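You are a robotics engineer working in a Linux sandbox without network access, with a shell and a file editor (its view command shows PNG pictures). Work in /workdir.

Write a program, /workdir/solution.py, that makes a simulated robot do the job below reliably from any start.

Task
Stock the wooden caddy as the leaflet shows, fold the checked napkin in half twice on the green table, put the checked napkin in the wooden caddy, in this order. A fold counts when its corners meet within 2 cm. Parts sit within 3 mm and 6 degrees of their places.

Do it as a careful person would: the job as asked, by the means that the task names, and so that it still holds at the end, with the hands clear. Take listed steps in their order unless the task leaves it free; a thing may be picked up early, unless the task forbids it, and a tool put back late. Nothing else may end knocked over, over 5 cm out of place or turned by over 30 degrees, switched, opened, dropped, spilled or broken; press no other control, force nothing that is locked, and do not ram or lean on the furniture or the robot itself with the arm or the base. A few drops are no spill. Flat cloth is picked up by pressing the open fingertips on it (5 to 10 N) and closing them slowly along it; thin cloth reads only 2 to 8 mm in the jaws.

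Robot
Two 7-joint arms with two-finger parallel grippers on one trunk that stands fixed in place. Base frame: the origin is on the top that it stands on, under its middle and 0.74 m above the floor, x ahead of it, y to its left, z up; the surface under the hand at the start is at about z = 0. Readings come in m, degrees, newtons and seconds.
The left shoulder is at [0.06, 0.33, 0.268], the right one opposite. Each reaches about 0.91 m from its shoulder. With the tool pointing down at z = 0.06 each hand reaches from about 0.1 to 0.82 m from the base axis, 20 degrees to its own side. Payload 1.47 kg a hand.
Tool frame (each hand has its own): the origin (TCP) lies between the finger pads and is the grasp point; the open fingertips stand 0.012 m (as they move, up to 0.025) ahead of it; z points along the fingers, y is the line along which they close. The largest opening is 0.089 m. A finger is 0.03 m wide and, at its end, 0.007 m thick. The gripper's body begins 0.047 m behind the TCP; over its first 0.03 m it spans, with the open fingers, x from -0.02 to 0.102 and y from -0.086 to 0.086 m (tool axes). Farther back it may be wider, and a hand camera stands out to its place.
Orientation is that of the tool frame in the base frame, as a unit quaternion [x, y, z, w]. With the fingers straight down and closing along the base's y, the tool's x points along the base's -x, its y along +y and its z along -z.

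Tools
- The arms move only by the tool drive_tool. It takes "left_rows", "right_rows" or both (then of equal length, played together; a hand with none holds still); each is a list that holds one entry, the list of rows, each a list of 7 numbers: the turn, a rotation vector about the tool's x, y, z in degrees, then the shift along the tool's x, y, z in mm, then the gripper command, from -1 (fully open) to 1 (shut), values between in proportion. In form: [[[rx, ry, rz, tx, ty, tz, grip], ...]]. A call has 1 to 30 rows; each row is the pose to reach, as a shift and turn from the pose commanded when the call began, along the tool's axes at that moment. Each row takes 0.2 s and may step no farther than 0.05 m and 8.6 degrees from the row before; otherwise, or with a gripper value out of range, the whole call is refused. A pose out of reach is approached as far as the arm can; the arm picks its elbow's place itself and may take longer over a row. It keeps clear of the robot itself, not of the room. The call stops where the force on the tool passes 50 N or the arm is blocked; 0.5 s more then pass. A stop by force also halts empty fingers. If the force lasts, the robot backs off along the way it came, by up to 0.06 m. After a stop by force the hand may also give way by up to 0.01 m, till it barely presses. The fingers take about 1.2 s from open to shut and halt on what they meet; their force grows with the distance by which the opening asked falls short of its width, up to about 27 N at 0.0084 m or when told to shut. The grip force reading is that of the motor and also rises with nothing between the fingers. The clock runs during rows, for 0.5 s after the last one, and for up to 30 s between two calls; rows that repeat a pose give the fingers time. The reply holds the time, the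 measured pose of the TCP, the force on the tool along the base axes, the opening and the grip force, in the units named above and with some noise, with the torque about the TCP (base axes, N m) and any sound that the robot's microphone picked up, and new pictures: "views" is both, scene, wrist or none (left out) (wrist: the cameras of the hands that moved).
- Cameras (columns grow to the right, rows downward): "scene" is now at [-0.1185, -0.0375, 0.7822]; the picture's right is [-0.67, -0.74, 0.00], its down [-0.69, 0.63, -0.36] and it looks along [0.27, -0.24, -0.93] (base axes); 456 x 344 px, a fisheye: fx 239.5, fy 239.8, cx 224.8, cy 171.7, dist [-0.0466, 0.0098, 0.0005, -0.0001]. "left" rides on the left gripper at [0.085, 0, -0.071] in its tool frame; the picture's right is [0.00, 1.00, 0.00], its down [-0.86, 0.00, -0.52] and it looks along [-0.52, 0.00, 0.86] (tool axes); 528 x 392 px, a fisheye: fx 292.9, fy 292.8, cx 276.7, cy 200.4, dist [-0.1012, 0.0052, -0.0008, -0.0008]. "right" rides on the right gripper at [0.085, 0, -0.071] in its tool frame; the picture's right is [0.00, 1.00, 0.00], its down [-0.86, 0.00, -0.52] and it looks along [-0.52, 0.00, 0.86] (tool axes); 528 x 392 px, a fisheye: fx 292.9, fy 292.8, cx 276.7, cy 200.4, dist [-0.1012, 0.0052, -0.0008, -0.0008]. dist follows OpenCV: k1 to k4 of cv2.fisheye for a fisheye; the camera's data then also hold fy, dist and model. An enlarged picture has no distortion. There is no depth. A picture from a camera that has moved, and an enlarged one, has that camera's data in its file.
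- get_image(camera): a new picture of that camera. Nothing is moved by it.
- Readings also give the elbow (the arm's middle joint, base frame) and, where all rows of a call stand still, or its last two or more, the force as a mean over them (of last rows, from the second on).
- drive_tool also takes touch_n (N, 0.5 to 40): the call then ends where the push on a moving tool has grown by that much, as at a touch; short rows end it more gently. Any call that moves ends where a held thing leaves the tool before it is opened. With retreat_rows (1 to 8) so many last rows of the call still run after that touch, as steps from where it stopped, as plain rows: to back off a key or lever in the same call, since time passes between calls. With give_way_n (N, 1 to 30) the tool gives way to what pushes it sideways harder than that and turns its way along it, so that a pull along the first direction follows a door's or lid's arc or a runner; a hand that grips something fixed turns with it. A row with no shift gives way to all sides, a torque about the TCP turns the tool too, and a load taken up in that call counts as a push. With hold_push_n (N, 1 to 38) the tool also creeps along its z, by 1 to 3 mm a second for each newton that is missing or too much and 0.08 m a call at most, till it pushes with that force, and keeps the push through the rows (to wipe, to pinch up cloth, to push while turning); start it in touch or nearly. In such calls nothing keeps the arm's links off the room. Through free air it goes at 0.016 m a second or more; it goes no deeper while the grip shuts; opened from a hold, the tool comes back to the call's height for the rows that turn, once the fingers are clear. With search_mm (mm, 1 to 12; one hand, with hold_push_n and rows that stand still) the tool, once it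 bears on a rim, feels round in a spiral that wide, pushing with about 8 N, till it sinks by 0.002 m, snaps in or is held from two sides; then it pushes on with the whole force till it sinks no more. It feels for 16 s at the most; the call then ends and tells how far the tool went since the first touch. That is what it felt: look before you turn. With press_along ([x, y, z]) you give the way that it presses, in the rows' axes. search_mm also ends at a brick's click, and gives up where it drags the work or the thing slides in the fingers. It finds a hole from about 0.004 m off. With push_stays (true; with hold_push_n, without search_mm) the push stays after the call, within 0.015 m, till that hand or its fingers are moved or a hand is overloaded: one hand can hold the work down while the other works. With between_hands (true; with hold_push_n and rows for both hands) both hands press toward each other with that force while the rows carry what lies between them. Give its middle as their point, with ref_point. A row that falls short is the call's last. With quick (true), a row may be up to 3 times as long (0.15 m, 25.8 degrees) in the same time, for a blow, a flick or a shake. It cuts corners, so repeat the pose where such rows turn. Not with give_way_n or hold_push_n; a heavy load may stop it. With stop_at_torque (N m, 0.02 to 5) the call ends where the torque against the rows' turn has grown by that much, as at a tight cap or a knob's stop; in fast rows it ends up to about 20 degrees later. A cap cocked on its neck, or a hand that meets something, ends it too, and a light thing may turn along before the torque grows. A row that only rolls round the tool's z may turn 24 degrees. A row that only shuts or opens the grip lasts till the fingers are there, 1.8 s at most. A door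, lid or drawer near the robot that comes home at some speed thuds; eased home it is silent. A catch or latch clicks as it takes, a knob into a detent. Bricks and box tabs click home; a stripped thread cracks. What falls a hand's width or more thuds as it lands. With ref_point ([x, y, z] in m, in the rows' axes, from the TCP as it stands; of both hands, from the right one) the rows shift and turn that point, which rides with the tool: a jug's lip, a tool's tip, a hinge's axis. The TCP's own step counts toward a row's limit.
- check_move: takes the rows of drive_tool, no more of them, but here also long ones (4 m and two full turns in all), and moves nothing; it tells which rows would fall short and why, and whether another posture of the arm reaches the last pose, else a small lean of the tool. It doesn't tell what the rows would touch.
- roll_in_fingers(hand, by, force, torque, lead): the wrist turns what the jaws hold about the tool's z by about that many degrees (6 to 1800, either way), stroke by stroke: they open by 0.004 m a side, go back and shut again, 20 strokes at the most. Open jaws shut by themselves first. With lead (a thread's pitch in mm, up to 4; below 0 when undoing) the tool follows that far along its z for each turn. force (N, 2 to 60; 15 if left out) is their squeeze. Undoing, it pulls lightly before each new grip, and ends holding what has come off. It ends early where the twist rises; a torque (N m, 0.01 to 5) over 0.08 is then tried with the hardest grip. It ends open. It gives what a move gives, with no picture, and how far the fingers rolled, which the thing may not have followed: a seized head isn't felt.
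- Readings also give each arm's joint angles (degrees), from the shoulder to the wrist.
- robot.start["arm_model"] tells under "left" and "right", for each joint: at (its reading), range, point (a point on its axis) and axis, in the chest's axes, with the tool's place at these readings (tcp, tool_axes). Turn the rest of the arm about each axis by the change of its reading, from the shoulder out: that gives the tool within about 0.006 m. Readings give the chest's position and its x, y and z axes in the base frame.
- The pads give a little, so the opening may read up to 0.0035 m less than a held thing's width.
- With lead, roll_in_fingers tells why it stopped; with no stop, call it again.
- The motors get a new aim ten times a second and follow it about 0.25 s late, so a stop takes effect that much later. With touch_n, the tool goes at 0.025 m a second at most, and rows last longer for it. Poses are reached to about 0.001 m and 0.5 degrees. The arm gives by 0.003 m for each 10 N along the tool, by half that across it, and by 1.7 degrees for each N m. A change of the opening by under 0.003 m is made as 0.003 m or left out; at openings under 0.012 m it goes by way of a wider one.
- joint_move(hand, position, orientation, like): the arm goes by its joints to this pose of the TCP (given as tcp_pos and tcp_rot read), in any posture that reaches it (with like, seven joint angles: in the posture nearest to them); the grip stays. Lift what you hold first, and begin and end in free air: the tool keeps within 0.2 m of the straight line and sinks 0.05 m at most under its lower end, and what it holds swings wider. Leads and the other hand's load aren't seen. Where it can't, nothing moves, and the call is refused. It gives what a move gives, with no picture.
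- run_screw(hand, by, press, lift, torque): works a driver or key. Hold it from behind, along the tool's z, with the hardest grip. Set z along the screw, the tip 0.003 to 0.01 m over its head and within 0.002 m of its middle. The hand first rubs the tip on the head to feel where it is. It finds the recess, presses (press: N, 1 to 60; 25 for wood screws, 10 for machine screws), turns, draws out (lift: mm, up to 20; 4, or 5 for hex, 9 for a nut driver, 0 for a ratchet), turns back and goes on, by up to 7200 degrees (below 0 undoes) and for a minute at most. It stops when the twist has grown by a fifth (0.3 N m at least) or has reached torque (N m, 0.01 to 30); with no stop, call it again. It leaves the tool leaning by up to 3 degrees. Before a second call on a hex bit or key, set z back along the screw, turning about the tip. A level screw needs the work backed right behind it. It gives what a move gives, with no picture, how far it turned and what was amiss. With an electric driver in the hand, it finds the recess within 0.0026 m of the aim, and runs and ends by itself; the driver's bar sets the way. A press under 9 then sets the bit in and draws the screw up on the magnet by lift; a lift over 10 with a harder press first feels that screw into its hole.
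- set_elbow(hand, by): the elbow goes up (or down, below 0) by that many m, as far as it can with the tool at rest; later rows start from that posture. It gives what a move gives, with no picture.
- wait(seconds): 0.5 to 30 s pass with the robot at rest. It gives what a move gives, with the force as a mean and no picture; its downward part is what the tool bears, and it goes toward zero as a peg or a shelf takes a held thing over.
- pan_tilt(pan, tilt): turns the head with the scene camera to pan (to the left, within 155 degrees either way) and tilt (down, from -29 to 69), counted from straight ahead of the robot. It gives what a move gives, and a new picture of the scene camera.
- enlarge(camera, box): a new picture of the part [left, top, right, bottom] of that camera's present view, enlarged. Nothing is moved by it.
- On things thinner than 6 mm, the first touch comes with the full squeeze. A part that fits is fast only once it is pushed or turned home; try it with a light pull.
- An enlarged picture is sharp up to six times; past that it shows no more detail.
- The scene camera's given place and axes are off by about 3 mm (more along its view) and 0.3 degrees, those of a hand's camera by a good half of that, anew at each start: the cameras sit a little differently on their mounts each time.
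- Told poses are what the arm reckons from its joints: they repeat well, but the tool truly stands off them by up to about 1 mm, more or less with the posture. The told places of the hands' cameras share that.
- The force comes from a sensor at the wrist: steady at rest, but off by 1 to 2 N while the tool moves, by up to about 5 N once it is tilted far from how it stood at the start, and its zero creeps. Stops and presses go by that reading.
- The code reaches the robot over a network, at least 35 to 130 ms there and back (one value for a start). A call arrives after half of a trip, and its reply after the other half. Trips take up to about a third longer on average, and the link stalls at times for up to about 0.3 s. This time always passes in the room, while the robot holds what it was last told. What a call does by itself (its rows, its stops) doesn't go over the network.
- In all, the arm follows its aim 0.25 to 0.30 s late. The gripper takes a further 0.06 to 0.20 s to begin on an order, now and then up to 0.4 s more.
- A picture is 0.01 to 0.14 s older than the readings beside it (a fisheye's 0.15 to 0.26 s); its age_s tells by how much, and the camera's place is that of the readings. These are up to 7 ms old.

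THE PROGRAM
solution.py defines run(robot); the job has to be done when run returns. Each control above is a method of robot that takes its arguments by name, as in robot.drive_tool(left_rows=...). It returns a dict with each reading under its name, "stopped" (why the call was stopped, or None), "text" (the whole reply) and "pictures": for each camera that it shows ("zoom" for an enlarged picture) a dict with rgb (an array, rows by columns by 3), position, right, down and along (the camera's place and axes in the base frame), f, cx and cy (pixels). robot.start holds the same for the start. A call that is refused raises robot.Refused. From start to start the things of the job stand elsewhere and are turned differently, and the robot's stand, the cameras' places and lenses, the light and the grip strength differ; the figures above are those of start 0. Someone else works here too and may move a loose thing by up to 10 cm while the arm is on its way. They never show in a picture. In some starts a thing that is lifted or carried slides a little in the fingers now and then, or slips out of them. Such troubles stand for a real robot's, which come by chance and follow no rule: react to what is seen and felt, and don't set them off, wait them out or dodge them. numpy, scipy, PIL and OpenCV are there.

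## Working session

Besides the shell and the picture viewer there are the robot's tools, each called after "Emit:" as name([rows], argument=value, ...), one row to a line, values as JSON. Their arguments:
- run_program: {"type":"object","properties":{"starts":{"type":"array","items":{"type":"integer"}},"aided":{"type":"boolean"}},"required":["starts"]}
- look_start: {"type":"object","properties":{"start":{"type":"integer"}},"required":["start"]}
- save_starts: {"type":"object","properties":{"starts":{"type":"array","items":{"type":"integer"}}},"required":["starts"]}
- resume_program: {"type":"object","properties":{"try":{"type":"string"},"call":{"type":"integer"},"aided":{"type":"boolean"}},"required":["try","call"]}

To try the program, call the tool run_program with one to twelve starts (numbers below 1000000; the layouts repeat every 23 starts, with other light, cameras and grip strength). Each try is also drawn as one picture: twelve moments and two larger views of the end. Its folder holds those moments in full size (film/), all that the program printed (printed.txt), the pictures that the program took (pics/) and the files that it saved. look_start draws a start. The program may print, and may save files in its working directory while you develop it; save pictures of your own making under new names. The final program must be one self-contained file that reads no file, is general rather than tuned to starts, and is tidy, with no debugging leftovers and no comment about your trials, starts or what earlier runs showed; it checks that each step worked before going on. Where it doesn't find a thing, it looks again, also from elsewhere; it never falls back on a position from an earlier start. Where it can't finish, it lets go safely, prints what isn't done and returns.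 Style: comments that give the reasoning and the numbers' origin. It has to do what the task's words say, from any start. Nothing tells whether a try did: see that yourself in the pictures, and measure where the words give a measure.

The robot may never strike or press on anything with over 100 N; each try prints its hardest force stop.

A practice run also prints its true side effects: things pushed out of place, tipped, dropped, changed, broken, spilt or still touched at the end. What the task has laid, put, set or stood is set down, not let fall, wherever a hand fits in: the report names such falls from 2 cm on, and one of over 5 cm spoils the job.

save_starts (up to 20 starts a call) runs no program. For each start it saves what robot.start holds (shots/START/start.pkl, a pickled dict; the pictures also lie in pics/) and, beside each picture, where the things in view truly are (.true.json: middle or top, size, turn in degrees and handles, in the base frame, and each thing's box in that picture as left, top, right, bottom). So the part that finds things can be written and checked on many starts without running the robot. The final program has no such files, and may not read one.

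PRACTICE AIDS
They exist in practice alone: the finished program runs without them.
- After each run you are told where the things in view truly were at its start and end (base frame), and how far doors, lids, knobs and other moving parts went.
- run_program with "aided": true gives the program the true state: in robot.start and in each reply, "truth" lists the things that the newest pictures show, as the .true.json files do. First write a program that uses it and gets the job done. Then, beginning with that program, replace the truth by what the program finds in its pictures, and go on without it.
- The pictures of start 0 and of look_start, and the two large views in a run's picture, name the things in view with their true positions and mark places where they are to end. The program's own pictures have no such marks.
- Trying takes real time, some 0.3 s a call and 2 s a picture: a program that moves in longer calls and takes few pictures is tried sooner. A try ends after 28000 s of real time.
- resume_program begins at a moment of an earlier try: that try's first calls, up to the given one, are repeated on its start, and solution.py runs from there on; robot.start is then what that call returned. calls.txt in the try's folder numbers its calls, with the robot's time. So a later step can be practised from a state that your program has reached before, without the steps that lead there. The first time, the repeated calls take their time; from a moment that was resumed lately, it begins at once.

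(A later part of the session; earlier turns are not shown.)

```bash
cd /workdir && wc -l src/*.py dev/*.py && cat mk.sh mkp.sh && cat src/10_base.py src/20_view.py
```

```text
   167 src/10_base.py
   108 src/20_view.py
   112 src/30_caddy.py
   135 src/40_bottles.py
   209 src/50_stock.py
   157 src/60_cloth.py
    92 src/70_hands.py
   397 src/80_fold.py
    23 src/90_run.py
    14 dev/aid.py
    33 dev/e1.py
    50 dev/e10.py
    30 dev/e11.py
    37 dev/e12.py
    24 dev/e13.py
    13 dev/e14.py
    32 dev/e15.py
    21 dev/e16.py
    50 dev/e17.py
    15 dev/e18.py
    46 dev/e19.py
    42 dev/e2.py
    23 dev/e3.py
     8 dev/e4.py
    11 dev/e5.py
    35 dev/e6.py
     6 dev/e7.py
    46 dev/e8.py
    27 dev/e9.py
     5 dev/full.py
   488 dev/lib0.py
    57 dev/log.py
     7 dev/res.py
    34 dev/x.py
  2554 total
#!/bin/bash
cd /workdir; cat src/*.py dev/aid.py dev/log.py dev/$1.py > solution.py; python3 -c "import solution"
#!/bin/bash
cd /workdir; cat src/*.py dev/aid.py dev/log.py dev/$1.py > solution.py; echo "PARAM=$2" >> solution.py; python3 -c "import solution"
from contextlib import suppress
from itertools import chain

import cv2
import numpy as np
from scipy.optimize import least_squares
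from scipy.spatial.transform import Rotation as Rot

# ---------------------------------------------------------------------------
# The robot (figures from its data sheet unless said otherwise)
# ---------------------------------------------------------------------------
HANDS = ("left", "right")
SIDE = {"left": 1, "right": -1}
SHOULDER = {"left": np.array([0.06, 0.33, 0.0]), "right": np.array([0.06, -0.33, 0.0])}
UP = np.array([0.0, 0.0, 1.0])
FULL_OPEN = 0.089
TIP = 0.025            # nearly shut fingertips stand this far ahead of the TCP
ROW_TURN = 7.5         # degrees a row, under the limit of 8.6


class Trouble(Exception):
    """A step can't be finished; the text says what is wrong."""


def unit(v):
    v = np.asarray(v, float)
    return v / np.linalg.norm(v, axis=-1, keepdims=True)


def at(p, z=0.0):
    """The point p, set to the height z."""
    return np.array([p[0], p[1], z], float)


def way(degrees):
    """Level unit vector with that heading."""
    return np.array([np.cos(np.radians(degrees)), np.sin(np.radians(degrees)), 0.0])


def heading(v):
    return np.degrees(np.arctan2(v[1], v[0]))


def wrap(degrees):
    return (degrees + 180) % 360 - 180


def left_of(v):
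    return np.cross(UP, v)


def apart(p, q):
    """Level distance."""
    return float(np.hypot(p[0] - q[0], p[1] - q[1]))


def down(facing):
    """Fingers straight down; the hand's camera stands behind them and looks along `facing`."""
    return Rot.from_euler("z", heading(facing), degrees=True) * Rot.from_euler("y", 180, degrees=True)


def lean(rot, toward, degrees):
    """That orientation with the hand's body leaning toward a level direction."""
    return Rot.from_rotvec(left_of(unit(toward)) * np.radians(degrees)) * rot


def by_tip(point, rot):
    """Pose of the TCP that puts the fingertips at that point."""
    return np.asarray(point, float) - rot.apply([0, 0, TIP]), rot


class Rig:
    """Moves the arms through poses given in the base frame and keeps the newest readings."""

    def __init__(self, robot):
        self.robot = robot
        self.read = dict(robot.start)
        self.opening = {hand: FULL_OPEN for hand in HANDS}     # as last commanded

    def call(self, tool, **arguments):
        try:
            reply = getattr(self.robot, tool)(**arguments)
        except self.robot.Refused as refusal:
            raise Trouble(f"the robot refuses a {tool}: {refusal}")
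        self.read.update(reply)
        return reply

    def pos(self, hand):
        return np.array(self.read[hand + "_tcp_pos"])

    def rot(self, hand):
        return Rot.from_quat(self.read[hand + "_tcp_rot"])

    def tip(self, hand):
        return self.pos(hand) + self.rot(hand).apply([0, 0, TIP])

    def facing(self, hand):
        return unit(at(self.rot(hand).apply([-1, 0, 0])))

    def width(self, hand):
        return self.read[hand + "_gripper_width"]

    def force(self, hand):
        return np.array(self.read[hand + "_force"])

    def torque(self, hand):
        return np.array(self.read[hand + "_wrist_torque"])

    def play(self, paths, **options):
        """Runs rows of (position, orientation, opening) per hand; returns why it stopped, or None.

        Rows count from the commanded pose. Taking the measured pose for it makes
        each call take out the following error that the one before left."""
        count = max(map(len, paths.values()))
        base = {hand: (self.pos(hand), self.rot(hand)) for hand in paths}
        for first in range(0, count, 30):
            rows = {}
            for hand, path in paths.items():
                part = (path + path[-1:] * (count - len(path)))[first:first + 30]
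                origin, back = base[hand][0], base[hand][1].inv()
                rows[hand + "_rows"] = [[np.r_[(back * rot).as_rotvec(degrees=True), 1000 * back.apply(pos - origin),
                                               1 - 2 * opening / FULL_OPEN].tolist() for pos, rot, opening in part]]
                base[hand], self.opening[hand] = part[-1][:2], part[-1][2]
            stopped = self.call("drive_tool", views="none", **rows, **options)["stopped"]
            if stopped:
                return stopped
        return None

    def move(self, routes, step=0.04, opening=None, rest=0, **options):
        """Takes the hands in step along straight lines through their lists of (position, orientation)."""
        paths = {hand: [] for hand in routes}
        now = {hand: (self.pos(hand), self.rot(hand)) for hand in routes}
        for goals in zip(*routes.values()):
            legs = {hand: (pos - now[hand][0], (now[hand][1].inv() * rot).as_rotvec())
                    for hand, (pos, rot) in zip(routes, goals)}
            count = max(int(max(np.linalg.norm(shift) / step, np.degrees(np.linalg.norm(turn)) / ROW_TURN)) + 1
                        for shift, turn in legs.values())
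            for hand, (shift, turn) in legs.items():
                paths[hand] += [(now[hand][0] + shift * part, now[hand][1] * Rot.from_rotvec(turn * part),
                                 self.opening[hand] if opening is None else opening)
                                for part in np.arange(1, count + 1) / count]
            now = dict(zip(routes, goals))
        return self.play({hand: path + path[-1:] * rest for hand, path in paths.items()}, **options)

    def go(self, hand, pos, rot=None, **options):
        return self.move({hand: [(pos, self.rot(hand) if rot is None else rot)]}, **options)

    def shift(self, hands, by, **options):
        return self.move({hand: [(self.pos(hand) + by, self.rot(hand))] for hand in hands}, **options)

    def stay(self, hand, rows=1, opening=None, **options):
        opening = self.opening[hand] if opening is None else opening
        return self.play({hand: [(self.pos(hand), self.rot(hand), opening)] * rows}, **options)

    @staticmethod
    def wrist_angle(hand, pos, facing):
        """The last joint's angle with the tool down and the elbow straight above the arm's line."""
        return wrap(SIDE[hand] * (heading(facing) - heading(pos - SHOULDER[hand]) - 180))

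    def swing(self, hand, pos, facing, aside=0):
        """A move by the joints into the elbow-up posture, which unwinds the wrist if need be.

        Straight moves let the elbow drift, at last into a joint's end. `aside` turns it outward, in degrees."""
        like = [aside - SIDE[hand] * heading(pos - SHOULDER[hand]), 10, -aside, 110, 0, 60,
                self.wrist_angle(hand, pos, facing)]
        return self.call("joint_move", hand=hand, position=pos.tolist(), like=[float(a) for a in like],
                         orientation=down(facing).as_quat().tolist())["stopped"]


# ---------------------------------------------------------------------------
# Pictures
# ---------------------------------------------------------------------------
class View:
    """A picture with its camera's place and lens."""

    def __init__(self, picture):
        self.lens = picture
        self.eye = np.array(picture["position"], float)
        self.axes = np.array([picture[key] for key in ("right", "down", "along")], float)
        # Tone = (log red/green, log blue/green, log brightness). Light and colour cast only
        # add to it, so tones are told as differences from the green table's.
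        self.rgb = cv2.GaussianBlur(np.asarray(picture["rgb"], np.float32), (0, 0), 0.7)
        log = np.log(self.rgb + 4)
        self.tone = np.dstack([log[..., 0] - log[..., 1], log[..., 2] - log[..., 1], log.max(2)])
        # The table is the greenest of the dull surfaces and fills over a tenth of any picture.
        tones = cv2.resize(self.tone, None, fx=1 / 6, fy=1 / 6, interpolation=cv2.INTER_AREA).reshape(-1, 3)
        dull = tones[(np.abs(tones[:, :2]).max(1) < 0.3) & (tones[:, 2] > np.log(25))]
        if len(dull):
            self.tone -= np.median(dull[np.argsort(dull[:, 0] + 0.3 * dull[:, 1])[:len(tones) // 8]], 0)

    def pixels(self, points, mount=None):
        """Where points show; mount is a trial error of the camera (shift, turn) in its own axes."""
        seen = (np.asarray(points) - self.eye) @ self.axes.T
        if mount is not None:
            seen = Rot.from_rotvec(mount[3:]).inv().apply(seen - mount[:3])
        x, y, z = np.moveaxis(seen, -1, 0)
        lens = self.lens
        if lens.get("model") == "fisheye":
            radius = np.hypot(x, y) + 1e-9
            angle = np.arctan2(radius, z)
            scale = angle * np.polyval([*lens["dist"][::-1], 1], angle ** 2) / radius
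        else:
            scale = 1 / np.maximum(z, 1e-6)
        return np.stack([lens["cx"] + lens["f"] * x * scale, lens["cy"] + lens.get("fy", lens["f"]) * y * scale], -1)

    def remount(self, mount):
        self.eye = self.eye + mount[:3] @ self.axes
        self.axes = Rot.from_rotvec(mount[3:]).inv().as_matrix() @ self.axes
        return self

    def sample(self, points, image=None):
        """The tones (or that image's values) at those points, NaN outside the picture."""
        image = self.tone if image is None else image
        uv = self.pixels(points).astype(np.float32)
        flat = uv.reshape(-1, 2)
        padded = np.pad(flat, ((0, -len(flat) % 1024), (0, 0))).reshape(-1, 1024, 2)   # remap wants a short side
        values = cv2.remap(image, padded, None, cv2.INTER_LINEAR, borderValue=(np.nan,) * 4)
        return values.reshape(-1, *image.shape[2:])[:len(flat)].reshape(*uv.shape[:-1], *image.shape[2:])


class Grid:
    """Square cells on a level plane; columns run along `axis`, rows to its left."""

    def __init__(self, middle, half, cell, axis=(1.0, 0.0, 0.0)):
        self.cell, self.u = cell, np.array(axis, float)
        self.v = left_of(self.u)
        columns, rows = (np.broadcast_to(half, 2) / cell).astype(int)
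        self.origin = np.asarray(middle) - cell * (columns * self.u + rows * self.v)
        self.points = self.point(np.stack(np.meshgrid(np.arange(2 * columns + 1), np.arange(2 * rows + 1)), -1))

    def point(self, index):
        """Base-frame point of (column, row)."""
        return self.origin + self.cell * np.asarray(index) @ np.array([self.u, self.v])

    def index(self, point):
        return (np.asarray(point) - self.origin) @ np.array([self.u, self.v]).T / self.cell


def across(view, points, tangents):
    """Unit normals of an outline as the camera sees it: square to the line of sight and the outline."""
    return unit(np.cross(tangents, points - view.eye))


def edge_profiles(view, points, normals, reach, contrast):
    """How strong an edge lies at each offset along the normals; `contrast` rates a step in tone.

    The step is taken over 3 pixels, about the blur of these cameras."""
    half = 1.5 * np.linalg.norm(points.mean(0) - view.eye) / view.lens["f"]
    offsets = np.arange(-reach, reach + 1e-9, half / 4)
    line = points[:, None] + offsets[:, None] * normals[:, None]
    inner, outer = (view.sample(line + side * half * normals[:, None]) for side in (-1, 1))
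    return offsets, np.nan_to_num(contrast(outer - inner))


def best_shift(outlines, shifts):
    """Of the trial shifts, the one that lays the outlines (profiles, normals) on the most edges; and its score."""
    scores = np.mean([np.mean([np.interp(shifts @ normal, offsets, row, 0, 0) for normal, row in zip(normals, rows)], 0)
                      for (offsets, rows), normals in outlines], 0)
    return shifts[np.argmax(scores)], scores.max()


def lattice(*steps):
    """All sums of one vector from each of the lists."""
    total = np.zeros((1, 3))
    for vectors in steps:
        total = (total[:, None] + np.asarray(vectors)).reshape(-1, 3)
    return total


def span(axis, reach, count):
    return np.linspace(-reach, reach, count)[:, None] * np.asarray(axis, float)


def level_shifts(reach, count):
    return lattice(span([1, 0, 0], reach, count), span([0, 1, 0], reach, count))
```

```bash
cd /workdir && cat src/60_cloth.py src/70_hands.py
```

```text
# ---------------------------------------------------------------------------
# The napkin in pictures
# ---------------------------------------------------------------------------
NAPKIN, CHECK = 0.33, 0.0165           # its side and that of one check, measured on it
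STRIPES, PLAIN = [(0, 0), (0, 1), (1, 0), (1, 1)], [(2, 2)]


def shades(view):
    """The picture as 0 for the ground and 2, 3, 4 for white, pink and red checks.

    Redness tells them apart in any shade; wood is as red as pink but yellower."""
    redness, blueness = view.tone[..., 0], view.tone[..., 1]
    cloth = np.clip((blueness + 0.12 * redness + 0.09) / 0.04, 0, 1)
    return (np.interp(redness, [0.06, 0.21, 0.4, 0.72], [0, 2, 3, 4]) * cloth).astype(np.float32)


def largest_outline(grid, mask):
    """Outline of the mask's largest patch, as points; none if it is empty."""
    outlines = cv2.findContours(mask.astype(np.uint8), cv2.RETR_EXTERNAL, cv2.CHAIN_APPROX_NONE)[0]
    return grid.point(max(outlines, key=cv2.contourArea)[:, 0]) if outlines else np.zeros((0, 3))


def napkin_outline(view, grid):
    """The napkin's outline, or None. Even in a heap it is over 0.1 m across, and part of it is red."""
    shade = np.nan_to_num(view.sample(grid.points, shades(view)))
    near_red = cv2.dilate((shade > 3.5).astype(np.uint8), np.ones((int(4 * CHECK / grid.cell),) * 2))
    mask = cv2.medianBlur((shade > 1).astype(np.uint8), 5) & near_red
    outline = largest_outline(grid, mask)
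    return outline if len(outline) and cv2.contourArea(outline[:, :2].astype(np.float32)) > 0.01 else None


class Patch:
    """The smallest rectangle round an outline; its `size` counts along `roughly` first, then across."""

    def __init__(self, outline, roughly):
        points = outline[:, :2].astype(np.float32)
        self.along = way(heading(roughly) + (cv2.minAreaRect(points)[2] - heading(roughly) + 45) % 90 - 45)
        axes = np.array([self.along, left_of(self.along)])
        low, high = (outline @ axes.T).min(0), (outline @ axes.T).max(0)
        self.outline, self.middle, self.size = outline, (low + high) / 2 @ axes, high - low
        self.filled = cv2.contourArea(points) / self.size.prod()

    def reach(self, point, toward, band=0.02):
        """How far the outline lies from a point in that direction, as the mean over a band."""
        offsets = self.outline - point
        far = offsets[np.abs(offsets @ left_of(toward)) < band] @ toward
        return np.median(far[far > far.mean()]) if len(far) > 10 else np.nan


def table_edge(view, napkin):
    """A point on the table's edge beyond the napkin, and the way out there."""
    grid = Grid(at(napkin), 0.5, 0.004)
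    tones = view.sample(grid.points)
    green = (np.abs(np.nan_to_num(tones[..., :2], nan=1)).max(-1) < 0.07).astype(np.uint8)
    outline = largest_outline(grid, cv2.medianBlur(green, 7))
    best, edge = 40, None                                   # at least 40 cells of straight edge
    for out in map(way, heading(napkin) + np.arange(-80, 80, 0.5)):
        far = outline @ out
        points = outline[far > far.max() - 0.008]
        # The picture's own border is no edge: there has to be floor in sight beyond it.
        points = points[view.sample(points + 0.04 * out)[:, 2] > -1.5]
        if len(points) > best:
            best, edge = len(points), points
    if edge is None:
        return None
    out = left_of(np.linalg.svd(edge - edge.mean(0), full_matrices=False)[2][0])
    return edge.mean(0), out * np.sign(out @ edge.mean(0))


class Corner:
    """A corner of the napkin: the cloth lies between the hems `first` and `second`, which is to its left.

    stripes tells for each hem whether a red stripe runs along it. With an even number of
    checks a side, opposite hems differ in that."""

    def __init__(self, point, first, stripes, misfit):
        self.point, self.first, self.second = point, first, left_of(first)
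        self.stripes, self.misfit = stripes, misfit

    def inside(self, by):
        return self.point + by * (self.first + self.second)


def search_corners(view, around, reach, turns, checks, cell, stripes=STRIPES, rim=0.009):
    """Lays the pattern of a flat corner, so many checks long and with a rim of ground, on the picture.

    Returns the places where it fits best, the best first. With stripes=PLAIN only the outline counts."""
    ceiling = 2 if stripes == PLAIN else 4
    shade = np.minimum(shades(view), ceiling)
    margin = int(rim / cell)
    ticks = cell * np.arange(-margin, int(checks * CHECK / cell))
    x, y = np.meshgrid(ticks, ticks)
    patterns = [cv2.blur(np.where((x < 0) | (y < 0), 0, 2 + (y // CHECK + first) % 2 + (x // CHECK + second) % 2)
                         .clip(0, ceiling).astype(np.float32), (3, 3)) for first, second in stripes]
    found = []
    for first in map(way, turns):
        grid = Grid(around + ticks.mean() * (first + left_of(first)), reach + np.ptp(ticks) / 2 + cell, cell, first)
        image = np.nan_to_num(view.sample(grid.points, shade), nan=2)
        for kind, pattern in zip(stripes, patterns):
            misfit = cv2.matchTemplate(image, pattern, cv2.TM_SQDIFF) / pattern.size
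            lowest = (misfit == cv2.erode(misfit, np.ones((15, 15)))) & (misfit <= max(0.5, misfit.min()))
            found += [Corner(grid.point([column + margin - 0.5, row + margin - 0.5]), first, kind, misfit[row, column])
                      for row, column in np.argwhere(lowest)]
    corners = []
    for corner in sorted(found, key=lambda each: each.misfit):
        if all(apart(corner.point, other.point) > 0.03 for other in corners):
            corners.append(corner)
    return corners


def measure_corner(view, point, first, reach, checks=3, turn=24, **options):
    """The corner near that point and direction: first roughly, then finely."""
    rough = search_corners(view, point, reach, heading(first) + np.arange(-turn, turn + 1, 4), checks, 0.0015, **options)[0]
    options["stripes"] = [rough.stripes]
    return search_corners(view, rough.point, 0.003, heading(rough.first) + np.arange(-3, 4), checks, 0.0006, **options)[0]


def corner_between(view, point, hems, reach, checks=3, turn=12, **options):
    """Like measure_corner, for two hems in any order, each as (direction, whether it is red or None)."""
    (first, first_red), (_, second_red) = hems if left_of(hems[0][0]) @ hems[1][0] > 0 else hems[::-1]
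    stripes = PLAIN if first_red is None else [(first_red, second_red)]
    return measure_corner(view, at(point, 0.003), first, reach, checks, turn, stripes=stripes, **options)


def cloth_share(view, points):
    """The share of the points that show cloth."""
    return np.mean(view.sample(points, shades(view)) > 1)


def top_corner(view, point, hems):
    """The corner of the top layer, lying on others near that point.

    Only its pattern shows it, which repeats every two checks: the outermost fit on cloth is the true one."""
    corner = corner_between(view, point, hems, CHECK, 4, 8, rim=0)
    for hem in (corner.first, corner.second):
        if cloth_share(view, corner.inside(CHECK / 2) - 2 * CHECK * hem + level_shifts(0.003, 3)) > 0.8:
            corner.point = corner.point - 2 * CHECK * hem
    return corner


def find_tray(view, caddy):
    """The caddy as its wooden outline shows it near its last place, or None. The holes are full by then."""
    grid = Grid(at(caddy.tray, BLOCK_TOP), 0.3, 0.002)
    wood = cv2.medianBlur((np.nan_to_num(woodness(view.sample(grid.points))) > 0.4).astype(np.uint8), 5)
    count, labels = cv2.connectedComponents(wood)
    near = np.linalg.norm(grid.points - grid.points.mean((0, 1)), axis=-1) < 0.1       # the floor is wooden too
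    outline = largest_outline(grid, labels == 1 + np.argmax(np.bincount(labels[near], minlength=count + 1)[1:]))
    if len(outline) < 100:
        return None
    patch = Patch(outline, caddy.along)
    note('wood', patch)  # DEV
    if abs(patch.size[0] - TRAY_SIZE[0] - 2 * WALL) > 0.025:
        return None
    front = -left_of(patch.along)
    return Caddy(patch.middle + (patch.size[1] / 2 - WALL - TRAY_SIZE[1] / 2 - TRAY_FROM_ROW) * front, patch.along)


class ClothHands:
    """The ways in which the hands take hold of cloth, carry it and let it go."""

    BITE = 0.04            # cloth gathered in a pinch; much less springs out from between the pads
    PLEAT_LOSS = 0.008     # of the bite, what doesn't come to lie beyond the fingertips when it is let out
    NARROW = 0.013         # the fingers make smaller openings only by way of wider ones
    ONE_LAYER = 0.0028     # a pleat of one layer reads 1.6 to 2.5 mm in the jaws, an empty grip 0

    def __init__(self, place):
        self.place, self.rig = place, place.rig
        self.grips = {}                                     # hand: (fingertips from the carried point, orientation)

    def tips(self, routes, **options):
        """Takes the fingertips through lists of (point, orientation)."""
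        stopped = self.rig.move({hand: [by_tip(*pose) for pose in route] for hand, route in routes.items()}, **options)
        if stopped:
            raise Trouble(stopped)

    def look_at(self, hand, spot, facing, height=0.07):
        """A view from nearly straight above the spot, with the fingers out of the way."""
        self.tips({hand: [(at(spot, height) + 0.01 * facing, down(facing))]}, rest=2, opening=0.08)
        return self.place.look(hand)

    def holds(self, hand):
        return 0.0009 < self.rig.width(hand) < 0.02

    def pinch(self, hems, bite=BITE, layers=1, push=8):
        """Gathers all the layers at {hand: (point of a hem, facing, way out there)} and lifts them off the table.

        The outer finger starts on the bare table and sweeps the cloth against the inner one, which
        stands higher by the cloth's thickness. If either bears no load, a layer slips under it;
        so the hand leans till the push acts midway between them. Hands close in the given order."""
        rig, wide = self.rig, bite + 0.006
        rise = dict.fromkeys(hems, 0.0009 + 0.0004 * layers)

        def rot(hand, opening):
            _, facing, out = hems[hand]
            return lean(down(facing), out, min(12, np.degrees(rise[hand] / (opening + 0.009))))

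        self.tips({hand: [(at(point + (wide / 2 - bite) * out, z), rot(hand, wide)) for z in (0.06, 0.025, 0.009)]
                   for hand, (point, _, out) in hems.items()}, opening=wide, rest=2)
        free = {hand: (rig.force(hand), rig.torque(hand)) for hand in hems}
        log = {hand: [] for hand in hems}  # DEV
        for count in (8, 4, 4, 4, 4, 4):
            rig.play({hand: [(*by_tip(rig.tip(hand), rot(hand, wide)), wide)] * count for hand in hems}, hold_push_n=push)
            even = True
            for hand, (_, _, out) in hems.items():
                force, torque = rig.force(hand) - free[hand][0], rig.torque(hand) - free[hand][1]
                outward = -(torque @ left_of(out) + TIP * force @ out) / max(force[2], 4)
                log[hand] += [outward, 0]  # DEV
                if abs(outward) > 0.2 * wide:
                    rise[hand] -= 0.03 * outward            # 1 mm of rise shifts the push by about 30 mm
                    even = False
            if even:
                break
        paths, waiting = {}, 0
        for hand, (_, _, out) in hems.items():
            tip, give = rig.tip(hand), rig.rot(hand) * rot(hand, wide).inv()
            rows = [(*by_tip(tip - (wide - opening) / 2 * out, give * rot(hand, opening)), opening)
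                    for opening in np.linspace(wide, self.NARROW, int(wide / 0.0045))]
            paths[hand] = rows[:1] * waiting + rows[1:] + [(*rows[-1][:2], 0)] * 2
            waiting = len(paths[hand]) + 1
        rig.play(paths, hold_push_n=push)
        self.tips({hand: [(at(rig.tip(hand), 0.01), down(facing))] for hand, (_, facing, _) in hems.items()})
        for hand in hems: note('pinch', hand, rig.width(hand), log[hand], rise[hand])  # DEV

    def rub(self, hand, spot, facing, push, by=None):
        """Presses the fingertips on the cloth and, if told to, drags its top layer by that much."""
        rig = self.rig
        self.tips({hand: [(at(spot, z), down(facing)) for z in (0.05, 0.02, 0.008)]}, opening=self.NARROW)
        rig.stay(hand, 7, hold_push_n=push)
        if by is not None:
            rig.shift([hand], by, step=0.008, hold_push_n=push)
        rig.shift([hand], 0.05 * UP)

    def carry(self, route, turn=Rot.identity(), step=0.025, **options):
        """Takes the grips, as one body, through a list of points; a list of turns goes with it row by row."""
        turns = [turn] * len(route) if isinstance(turn, Rot) else turn
        self.tips({hand: [(point + each.apply(offset), each * rot) for point, each in zip(route, turns)]
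                   for hand, (offset, rot) in self.grips.items()}, step=step, **options)
        if not all(map(self.holds, self.grips)):
            raise Trouble("the napkin has slipped out of the fingers")

    def let_out(self, hands, lead, bite=BITE):
        """Opens with the inner fingers standing still, which lets the pleats out the way they came."""
        rig, wide = self.rig, bite + 0.01
        rig.play({hand: [(rig.pos(hand) + opening / 2 * lead, rig.rot(hand), opening)
                         for opening in [*np.linspace(self.NARROW, wide, 5), wide, wide]] for hand in hands})
        self.grips = {hand: grip for hand, grip in self.grips.items() if hand not in hands}
        self.rig.shift(hands, 0.06 * UP)
```

```bash
cd /workdir && cat src/80_fold.py
```

```text
class Folder(ClothHands):
    """Spreads the napkin, folds it twice and lays it in the caddy's tray.

    It works in a lane beside the caddy that runs `out` to the table's edge; `side` is to the left of that."""

    LET_OUT = ClothHands.BITE - ClothHands.PLEAT_LOSS
    DROP = NAPKIN - LET_OUT                 # how far the napkin hangs from the fingertips
    HANDS_APART = 0.128                     # back to back, their bodies touch at about 0.118 m
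    INSET = 0.025                           # of a pinch from the corner; from nearer, the corner curls when let go
    TOLERANCE = 0.02                        # the task's, for corners that are to meet

    def __init__(self, place):
        super().__init__(place)
        self.near, self.far = HANDS[::-1] if place.caddy.middle[1] < 0 else HANDS       # to the caddy
        edge, self.out = self.find_edge()
        self.side = left_of(self.out)
        self.lead = SIDE[self.near] * self.side                                         # toward the caddy
        # The lane's middle at the edge; the fingers need 25 mm between the napkin and the tray's floor.
        self.brink = (edge @ self.out) * self.out + (
            place.caddy.tray @ self.lead - TRAY_SIZE[0] / 2 - 0.025 - NAPKIN / 2) * self.lead

    def find_napkin(self):
        """The napkin's outline, and the head's view that shows it."""
        self.place.park()
        for pose in self.place.HEAD_POSES:
            view = self.place.look_with_head(*pose)
            outline = napkin_outline(view, Grid([0.35, 0, 0.005], (0.55, 0.8), 0.003))
            if outline is not None:
                return outline, view
        raise Trouble("I can't find the napkin")

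    def find_edge(self):
        """A point on the table's edge beyond the napkin, and the way out there."""
        outline, whole = self.find_napkin()
        for view in chain([whole], (self.place.look_with_head(*pose) for pose in self.place.HEAD_POSES)):
            edge = table_edge(view, outline.mean(0))
            if edge:
                return edge
        raise Trouble("I can't see the table's edge")

    def survey(self, around, z=0.004):
        """The rectangle round the folded napkin, from the near hand right above it."""
        for _ in range(4):
            view = self.look_at(self.near, around, -self.out, 0.17)
            outline = napkin_outline(view, Grid(at(around, z), 0.3, 0.001))
            if outline is None:
                around = self.find_napkin()[0].mean(0)
                continue
            patch = Patch(outline, self.lead)
            if apart(patch.middle, around) < 0.025:         # else the picture may cut it off
                note('patch', patch)  # DEV
                return patch
            around = patch.middle
        raise Trouble("I can't see the whole napkin from above")

    def find_corners(self):
        """The flat corners that the head sees, the plainest first."""
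        outline, whole = self.find_napkin()
        pixels = whole.pixels(outline)
        box = np.clip([pixels.min(0) - 20, pixels.max(0) + 20], 0, whole.tone.shape[1::-1]).astype(int)
        view = View(self.rig.call("enlarge", camera="scene", box=box.ravel().tolist())["pictures"]["zoom"])
        return search_corners(view, at(outline.min(0) + outline.max(0), 0.004) / 2, 0.7 * np.ptp(outline, axis=0).max(),
                              range(0, 360, 6), 2, 0.002)

    @staticmethod
    def hems(hand, corner):
        """Directions from a corner that the hand is to take: along the hem to be held, and along the side."""
        return (corner.first, corner.second)[::SIDE[hand]]

    def facing(self, hand, corner):
        """Along the held hem, from the right hand to the left."""
        return -SIDE[hand] * self.hems(hand, corner)[0]

    def choose_pair(self, corners):
        """Two corners {hand: corner} at the ends of one hem, which the stripes tell, with room for both hands."""
        def suits(hand, corner):
            return abs(self.rig.wrist_angle(hand, corner.point, self.facing(hand, corner))) < 165

        pairs = [(left.misfit + right.misfit, left, right) for left in corners for right in corners
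                 if left.stripes == (right.stripes[1], 1 - right.stripes[0]) and left.point[1] - right.point[1] > 0.18
                 and suits("left", left) and suits("right", right)]
        return dict(zip(HANDS, min(pairs, key=lambda pair: pair[0])[1:])) if pairs else None

    def approach(self, hand, corner):
        """Comes from in front with the elbow turned outward: folded up tight, it would stick out behind."""
        ahead = unit(at(corner.point - SHOULDER[hand] + [0.2, 0, 0]))
        self.rig.swing(hand, at(corner.point + 0.1 * ahead, 0.17), self.facing(hand, corner), 30 * (hand == self.near))

    def draw_out(self, hand, corner):
        """Drags the corner away from the rest by a bite's length, unless that is out of reach under the shoulder."""
        goal = corner.point - self.BITE * self.hems(hand, corner)[1]
        if apart(goal, SHOULDER[hand]) < 0.2:
            return False
        self.rub(hand, corner.inside(CHECK), self.facing(hand, corner), 3, goal - corner.point)
        corner.point = goal
        return True

    def flatten(self, hand, corner):
        """Measures the corner from close by, and draws it out till its pattern shows no pleat within the bite."""
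        for drags in range(3):
            view = self.look_at(hand, corner.inside(CHECK), self.facing(hand, corner))
            corner = measure_corner(view, corner.point, corner.first, 0.02, 2, stripes=[corner.stripes])
            wider = measure_corner(view, corner.point, corner.first, 0.003, 4, 4, stripes=[corner.stripes])
            note('corner', hand, corner.point, corner.misfit, wider.point, wider.misfit)  # DEV
            if corner.misfit > 0.8:
                raise Trouble("the napkin's corner isn't where I saw it")
            if wider.misfit < 0.47:
                return wider
            if drags == 2 or not self.draw_out(hand, corner):
                return corner

    def take_corner(self, hand, corner):
        for _ in range(3):
            along, inward = self.hems(hand, corner)
            self.pinch({hand: (corner.point + self.INSET * along, self.facing(hand, corner), -inward)})
            if self.holds(hand) and self.rig.width(hand) < self.ONE_LAYER:
                self.rig.shift([hand], 0.012 * UP)
                return
            doubled = self.holds(hand)
            self.let_out([hand], -inward)
            if doubled:
                self.draw_out(hand, corner)
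            corner = self.flatten(hand, corner)
        raise Trouble("I can't pinch a single corner of the napkin")

    def stretch(self):
        """Draws the held hem taut, to about 1 N; returns the distance between the hands."""
        rig = self.rig

        def pull():
            return (rig.force("right") - rig.force("left")) @ self.side / 2

        slack = pull()
        while pull() - slack < 0.75 and apart(rig.pos("left"), rig.pos("right")) < NAPKIN + 0.01:
            rig.move({hand: [(rig.pos(hand) + 0.004 * SIDE[hand] * self.side, rig.rot(hand))] for hand in HANDS})
        return apart(rig.pos("left"), rig.pos("right")) - 0.002 * (pull() - slack)    # the arms give 2 mm a newton

    def hang_up(self, hands, width):
        """Lifts the held corners and brings them over the lane, that far apart."""
        rig, routes = self.rig, {}
        self.grips = {hand: (SIDE[hand] * width / 2 * self.side, down(self.side)) for hand in hands}
        for hand in hands:
            tip, turn = rig.tip(hand), heading(rig.facing(hand))
            goal = self.brink - 0.075 * self.out + self.grips[hand][0]
            routes[hand] = [(at(tip + part * (goal - tip), z),
                             down(way(turn + min(1, 1.6 * part) * wrap(heading(self.side) - turn))))
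                            for part, z in ((0.15, 0.12), (0.35, 0.25), (1, 0.36))]
        self.tips(routes, step=0.03)

    def sweep(self, way_points, **options):
        """Carries along the lane through (distance beyond the edge, height)."""
        self.carry([at(self.brink + far * self.out, z) for far, z in way_points], **options)

    def take_hem(self):
        """Ends with the napkin hanging from a taut hem."""
        corners = self.choose_pair(self.find_corners())
        if not corners:
            raise Trouble("I can't see two corners of one hem")
        for hand in (self.near, self.far):
            self.approach(hand, corners[hand])
            corners[hand] = self.flatten(hand, corners[hand])
        for hand in (self.far, self.near):
            self.take_corner(hand, corners[hand])
        self.red_hem = corners["left"].stripes[0]
        self.red_side = {"left": corners["left"].stripes[1], "right": corners["right"].stripes[0]}
        self.hang_up(HANDS, 0.24)
        width = self.stretch()
        note('width', width)  # DEV
        self.grips = {hand: (SIDE[hand] * width / 2 * self.side, down(self.side)) for hand in HANDS}
        if abs(width - (NAPKIN - 2 * self.INSET + 0.006)) > 0.015:      # stretched by 6 mm
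            raise Trouble("the hands don't hold the two ends of one hem")

    def lay_half(self):
        """Lays the hanging napkin's lower half on the table; returns its corners, seen to lie flat."""
        drop = self.DROP
        # Hung beyond the table's edge and drawn in over it, the cloth is brushed free of folds.
        comb = [(0.025, drop + 0.045), (0.025, drop - 0.065), (-0.045, drop - 0.08), (-0.175, 0.145), (-0.285, 0.10)]
        for attempt in range(4):
            self.sweep(comb * (attempt % 2 == 0) + [(-0.27, 0.25), (-0.28, drop + 0.03)], rest=5)
            # Set down at a shallow angle, its hem trails rather than tucks under. It is drawn on till
            # the spine lies just inside the edge; then the hands come back to look.
            self.sweep([(-0.26, drop + 0.005), (-0.15, drop - 0.035), (-0.04, 0.17), (0.065, 0.10), (-0.02, 0.125)], rest=2)
            free, flat = {}, True
            for hand in HANDS:
                due = self.brink - 0.19 * self.out + SIDE[hand] * NAPKIN / 2 * self.side
                free[hand] = corner_between(self.place.look(hand), due, [(-SIDE[hand] * self.side, 1 - self.red_hem),
                                                                         (self.out, self.red_side[hand])], 0.03)
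                note('free', hand, free[hand].point, free[hand].misfit, free[hand].stripes, mm(free[hand].point - due))  # DEV
                flat &= free[hand].misfit < 0.65 and abs((free[hand].point - due) @ self.out) < 0.014
            stage('laid')  # DEV
            if flat:
                return {hand: at(corner.point) for hand, corner in free.items()}
            self.sweep([(-0.08, 0.22), (-0.12, drop + 0.045)])
        raise Trouble("the napkin doesn't hang flat from the fingers")

    def bring_over(self, point, ahead, turn):
        """Ends a fold. Let go from 3 cm, the pleat opens in the air; from lower it jams, standing on its edge."""
        self.carry([at(point - short * ahead, z) for short, z in ((0.07, 0.09), (0.025, 0.045), (0, 0.03))], turn, 0.02, rest=1)
        self.let_out(HANDS, ahead)

    def check_corner(self, hand, facing, below, hems):
        """Looks from close by whether the top layer's corner has come to lie on the one below."""
        view = self.look_at(hand, below + CHECK * (hems[0][0] + hems[1][0]), facing)
        top = top_corner(view, below, hems)
        note('top', hand, top.point, top.misfit, at(below - top.point))  # DEV
        if apart(top.point, below) > self.TOLERANCE:
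            raise Trouble("the corners don't meet")

    def fold_once(self):
        """Brings the held hem over onto the free one; returns the middle of the strip."""
        self.take_hem()
        free = self.lay_half()
        hem = free["left"] - free["right"]
        turn = Rot.from_euler("z", heading(hem) - heading(self.side), degrees=True)
        middle, out = free["right"] + hem / 2, turn.apply(self.out)
        self.bring_over(middle + (self.LET_OUT - 0.002) * out, -out, turn)
        stage('fold1')  # DEV
        for hand in HANDS:
            self.check_corner(hand, self.side, free[hand],
                              [(-SIDE[hand] * unit(hem), self.red_hem), (out, self.red_side[hand])])
        return middle + NAPKIN / 4 * out

    def end_corners(self, guesses, inward, back, reach):
        """The outline's corners at an end of the strip, which points `back`."""
        corners = {}
        for hand, guess in guesses.items():
            corner = corner_between(self.place.look(hand), guess, [(inward[hand], None), (-back, None)], reach, 2)
            note('end', hand, corner.point, corner.misfit, mm(corner.point - guess))  # DEV
            corners[hand] = at(corner.point)
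        return corners

    def take_end(self, ends, inward, back):
        """Both hands pinch both layers at the strip's end; returns where its corners were."""
        rig, near, far = self.rig, self.near, self.far
        for _ in range(4):
            self.tips({hand: [(at(ends[hand] - 0.02 * back + 0.01 * inward[hand], 0.07), down(inward[hand]))]
                       for hand in HANDS}, rest=2, opening=0.08)
            ends = self.end_corners(ends, inward, back, 0.02)
            spare = apart(ends[near], ends[far]) - self.HANDS_APART
            if not 0.02 < spare < 0.06:
                break
            # The spine is clamped first. Else the lower layer slides sideways round it instead of rising.
            insets = {far: min(CHECK, spare - CHECK), near: CHECK}
            self.pinch({hand: (ends[hand] + inset * inward[hand], inward[hand], back) for hand, inset in insets.items()},
                       layers=2)
            rig.shift(HANDS, 0.02 * UP, rest=1)
            # A layer that has stayed on the table sticks out beyond the outer finger.
            beyond = at(ends[near] - 0.012 * back + 0.015 * inward[near], 0.002) + level_shifts(0.004, 5)
            left_over = cloth_share(self.place.look(near), beyond)
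            note('over', '%.2f' % left_over); stage('pinched2')  # DEV
            if left_over < 0.15 and self.ONE_LAYER < rig.width(near) < 0.008 and self.holds(far):
                return ends
            self.let_out(HANDS, back)
            stage('again')  # DEV
        raise Trouble("I can't pinch both layers at the end of the strip")

    def lay_end(self, ends, inward, back):
        """Hangs the strip up and trails its lower half onto the table, the other way up.

        Returns the corners of that end, and by how much its lower layer sticks out at the open side."""
        rig, near, drop, out = self.rig, self.near, self.DROP, inward[self.near]
        middle = at(rig.tip("left") + rig.tip("right")) / 2
        self.grips = {hand: (at(rig.tip(hand) - middle), down(inward[hand])) for hand in HANDS}
        due = {hand: ends[hand] - 0.118 * back for hand in HANDS}       # that far the way below drags it

        def along(way_points):
            return [at(middle - ahead * back, z) for ahead, z in way_points]

        self.carry(along([(0.015, 0.05), (0.04, 0.2)]))
        # The layers settle a little better each time that they hang.
        for allowed in (0.005, 0.007, 0.009, 0.012, 0.016):
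            self.carry(along([(0, drop + 0.03)]), rest=5)
            stage('hung')  # DEV
            self.carry(along([(0.02, drop + 0.005), (0.14, drop - 0.035), (0.25, 0.17), (0.345, 0.10), (0.26, 0.125)]), rest=2)
            free = self.end_corners(due, inward, back, 0.035)
            view = self.place.look(near)
            top = top_corner(view, free[near], [(-back, 1 - self.red_hem), (out, self.red_side[near])])
            free[near] = at(top.point)
            beside = lattice([top.point], np.linspace(-0.04, -0.02, 5)[:, None] * back, np.linspace(-0.04, 0, 81)[:, None] * out)
            stray = 0.04 * cloth_share(view, beside)
            note('top', near, top.point, top.misfit, at(due[near] - top.point)); note('stray', '%.1f' % (stray * 1000)); stage('laid2')  # DEV
            if stray < allowed and top.misfit < 0.65 and max(apart(free[hand], due[hand]) for hand in HANDS) < 0.03:
                return free, stray
            self.carry(along([(0.2, 0.2), (0.1, drop + 0.03)]))
        raise Trouble("the strip doesn't lie flat")

    def fold_again(self, around):
        """Like the first fold, from the strip's far end; returns the middle of the packet."""
        rig, near, far = self.rig, self.near, self.far
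        self.tips({far: [(at(rig.tip(far), 0.14), rig.rot(far)),
                         (at(around + 0.26 * self.out - 0.06 * self.lead, 0.17), down(-self.lead))],
                   near: [(at(rig.tip(near), 0.14), rig.rot(near)), (at(around, 0.17), down(-self.out))]})
        rig.swing(far, at(around + 0.24 * self.out - 0.1 * self.lead, 0.2), -self.out)
        strip = self.survey(around)
        if np.any(np.abs(strip.size - [NAPKIN + 0.01, NAPKIN / 2]) > 0.025) or strip.filled < 0.85:
            raise Trouble("the first fold isn't even")
        back = -strip.along
        out = left_of(back) * np.sign(left_of(back) @ self.out)
        inward = {near: out, far: -out}                     # back to back, the hands' bodies have room
        ends = {hand: strip.middle + NAPKIN / 2 * back - strip.size[1] / 2 * inward[hand] for hand in HANDS}
        rig.swing(near, at(ends[near] - 0.08 * back + 0.02 * out, 0.2), out, 30)
        ends = self.take_end(ends, inward, back)
        free, stray = self.lay_end(ends, inward, back)
        turn = Rot.from_euler("z", heading(free[far] - free[near]) - heading(ends[far] - ends[near]), degrees=True)
        ahead, out = turn.apply(back), turn.apply(out)
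        # The held corners stand 10 mm beside the fingertips' middle, and go midway between the two below.
        self.bring_over(free[near] + (0.01 - stray / 2) * out - 0.039 * ahead - turn.apply(self.grips[near][0]), ahead, turn)
        stage('fold2')  # DEV
        self.tips({far: [(at(rig.tip(far) + 0.15 * out, 0.17), down(-out))]})
        self.check_corner(near, out, free[near] - stray / 2 * out, [(-ahead, self.red_hem), (out, self.red_side[far])])
        around = (free[near] + free[far]) / 2 - NAPKIN / 4 * ahead
        rig.go(near, at(rig.pos(near), 0.22))
        rig.swing(near, at(around, 0.2), -self.out)
        return around

    def put_down(self):
        """Trails what the hands still hold onto the lane, and lets go."""
        rig = self.rig
        hands = [hand for hand in HANDS if self.holds(hand) and rig.opening[hand] == 0]
        if hands and max(rig.tip(hand)[2] for hand in hands) > 0.06:
            middle = np.mean([at(rig.tip(hand)) for hand in hands], 0)
            way_points = [at(middle, self.DROP + 0.04)] + [at(self.brink + far * self.out, z) for far, z in (
                (-0.26, self.DROP + 0.04), (-0.15, self.DROP - 0.035), (0, 0.14), (-0.06, 0.03))]
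            rig.move({hand: [by_tip(point + at(rig.tip(hand)) - middle, rig.rot(hand)) for point in way_points]
                      for hand in hands}, step=0.025)
        self.grips = {}
        rig.play({hand: [(rig.pos(hand), rig.rot(hand), 0.05)] * 4 for hand in HANDS})
        self.place.park()

    def fold(self):
        """Folds twice, and starts afresh if that goes wrong; returns the middle of the packet."""
        for attempt in range(T('attempts', 3), 0, -1):
            try:
                return self.fold_again(self.fold_once())
            except Trouble as trouble:
                note('AFRESH', trouble)  # DEV
                if attempt == 1:
                    raise
                self.put_down()

    def look_at_tray(self):
        """A view of the caddy from above, which also tells where it stands now."""
        place = self.place
        for aside in (0, 0.08, -0.08):
            view = self.look_at(self.near, place.caddy.tray + aside * place.caddy.along, -self.out, 0.2)
            caddy = find_tray(view, place.caddy)
            if caddy:
                note('tray', mm(caddy.tray - place.caddy.tray), '%.1f' % (heading(caddy.along) - heading(place.caddy.along)))  # DEV
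                place.caddy = caddy
                return view
        raise Trouble("I can't see the caddy's tray")

    def take_packet(self, around, bite):
        """Pinches its crease, which encloses all its layers; returns the way out there."""
        hand = self.near
        # Toward the closed side, the spine keeps the sheets from sliding on each other.
        for aside in T('asides', (0.03, 0.045, 0.015, 0.055)):
            packet = self.survey(around, 0.006)
            if packet.size.max() > NAPKIN / 2 + 0.035:
                raise Trouble("the napkin has come unfolded")
            around, lead = packet.middle, packet.along
            facing = left_of(lead) * -np.sign(left_of(lead) @ self.out)
            spot = around - aside * facing
            self.pinch({hand: (spot + packet.reach(spot, lead) * lead, facing, lead)}, bite, 4)
            self.place.look(hand); stage('pinched')  # DEV
            if self.rig.width(hand) > 0.004:                # less is the outer sheet alone
                self.grips = {hand: (-aside * facing, down(facing))}
                return lead
            self.rig.shift([hand], 0.02 * UP)
            self.let_out([hand], lead, bite)
            stage('again2')  # DEV
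        raise Trouble("I can't pinch all the layers of the folded napkin")

    def stow(self, around):
        """Trails the packet over the caddy's wall into the tray."""
        place, hand, bite = self.place, self.near, 0.06
        self.look_at_tray()
        lead = self.take_packet(around, bite)
        self.rig.shift([hand], 0.01 * lead + 0.04 * UP, step=0.025)
        # The pleat, let out, brings the packet's middle onto the tray's.
        into = place.caddy.along * np.sign(place.caddy.along @ lead)
        end = place.caddy.tray + (NAPKIN / 4 - bite + self.PLEAT_LOSS) * into
        turn = Rot.from_euler("z", heading(into) - heading(lead), degrees=True)
        self.carry([at(end - short * into, z) for short, z in ((0.235, 0.075), (0.145, 0.075), (0.06, 0.05), (0, 0.02))],
                   turn, 0.02, rest=2)
        self.let_out([hand], into, bite)
        stage('tray')  # DEV
        view, caddy = self.look_at_tray(), place.caddy
        outline = napkin_outline(view, Grid(at(caddy.tray, 0.012), 0.25, 0.001))
        note('room', mm(outline.mean(0) - caddy.tray), np.round(1000 * (np.array(TRAY_SIZE) / 2 - np.abs((outline - caddy.tray) @ np.array([caddy.along, caddy.front]).T).max(0))), Patch(outline, into).size.round(3))  # DEV
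        if outline is None or np.any(np.abs((outline - caddy.tray) @ np.array([caddy.along, caddy.front]).T)
                                     > np.array(TRAY_SIZE) / 2 + WALL):
            raise Trouble("the napkin doesn't lie within the tray")
        if Patch(outline, into).size.max() > NAPKIN / 2 + 0.035:
            raise Trouble("the napkin has come unfolded")
```

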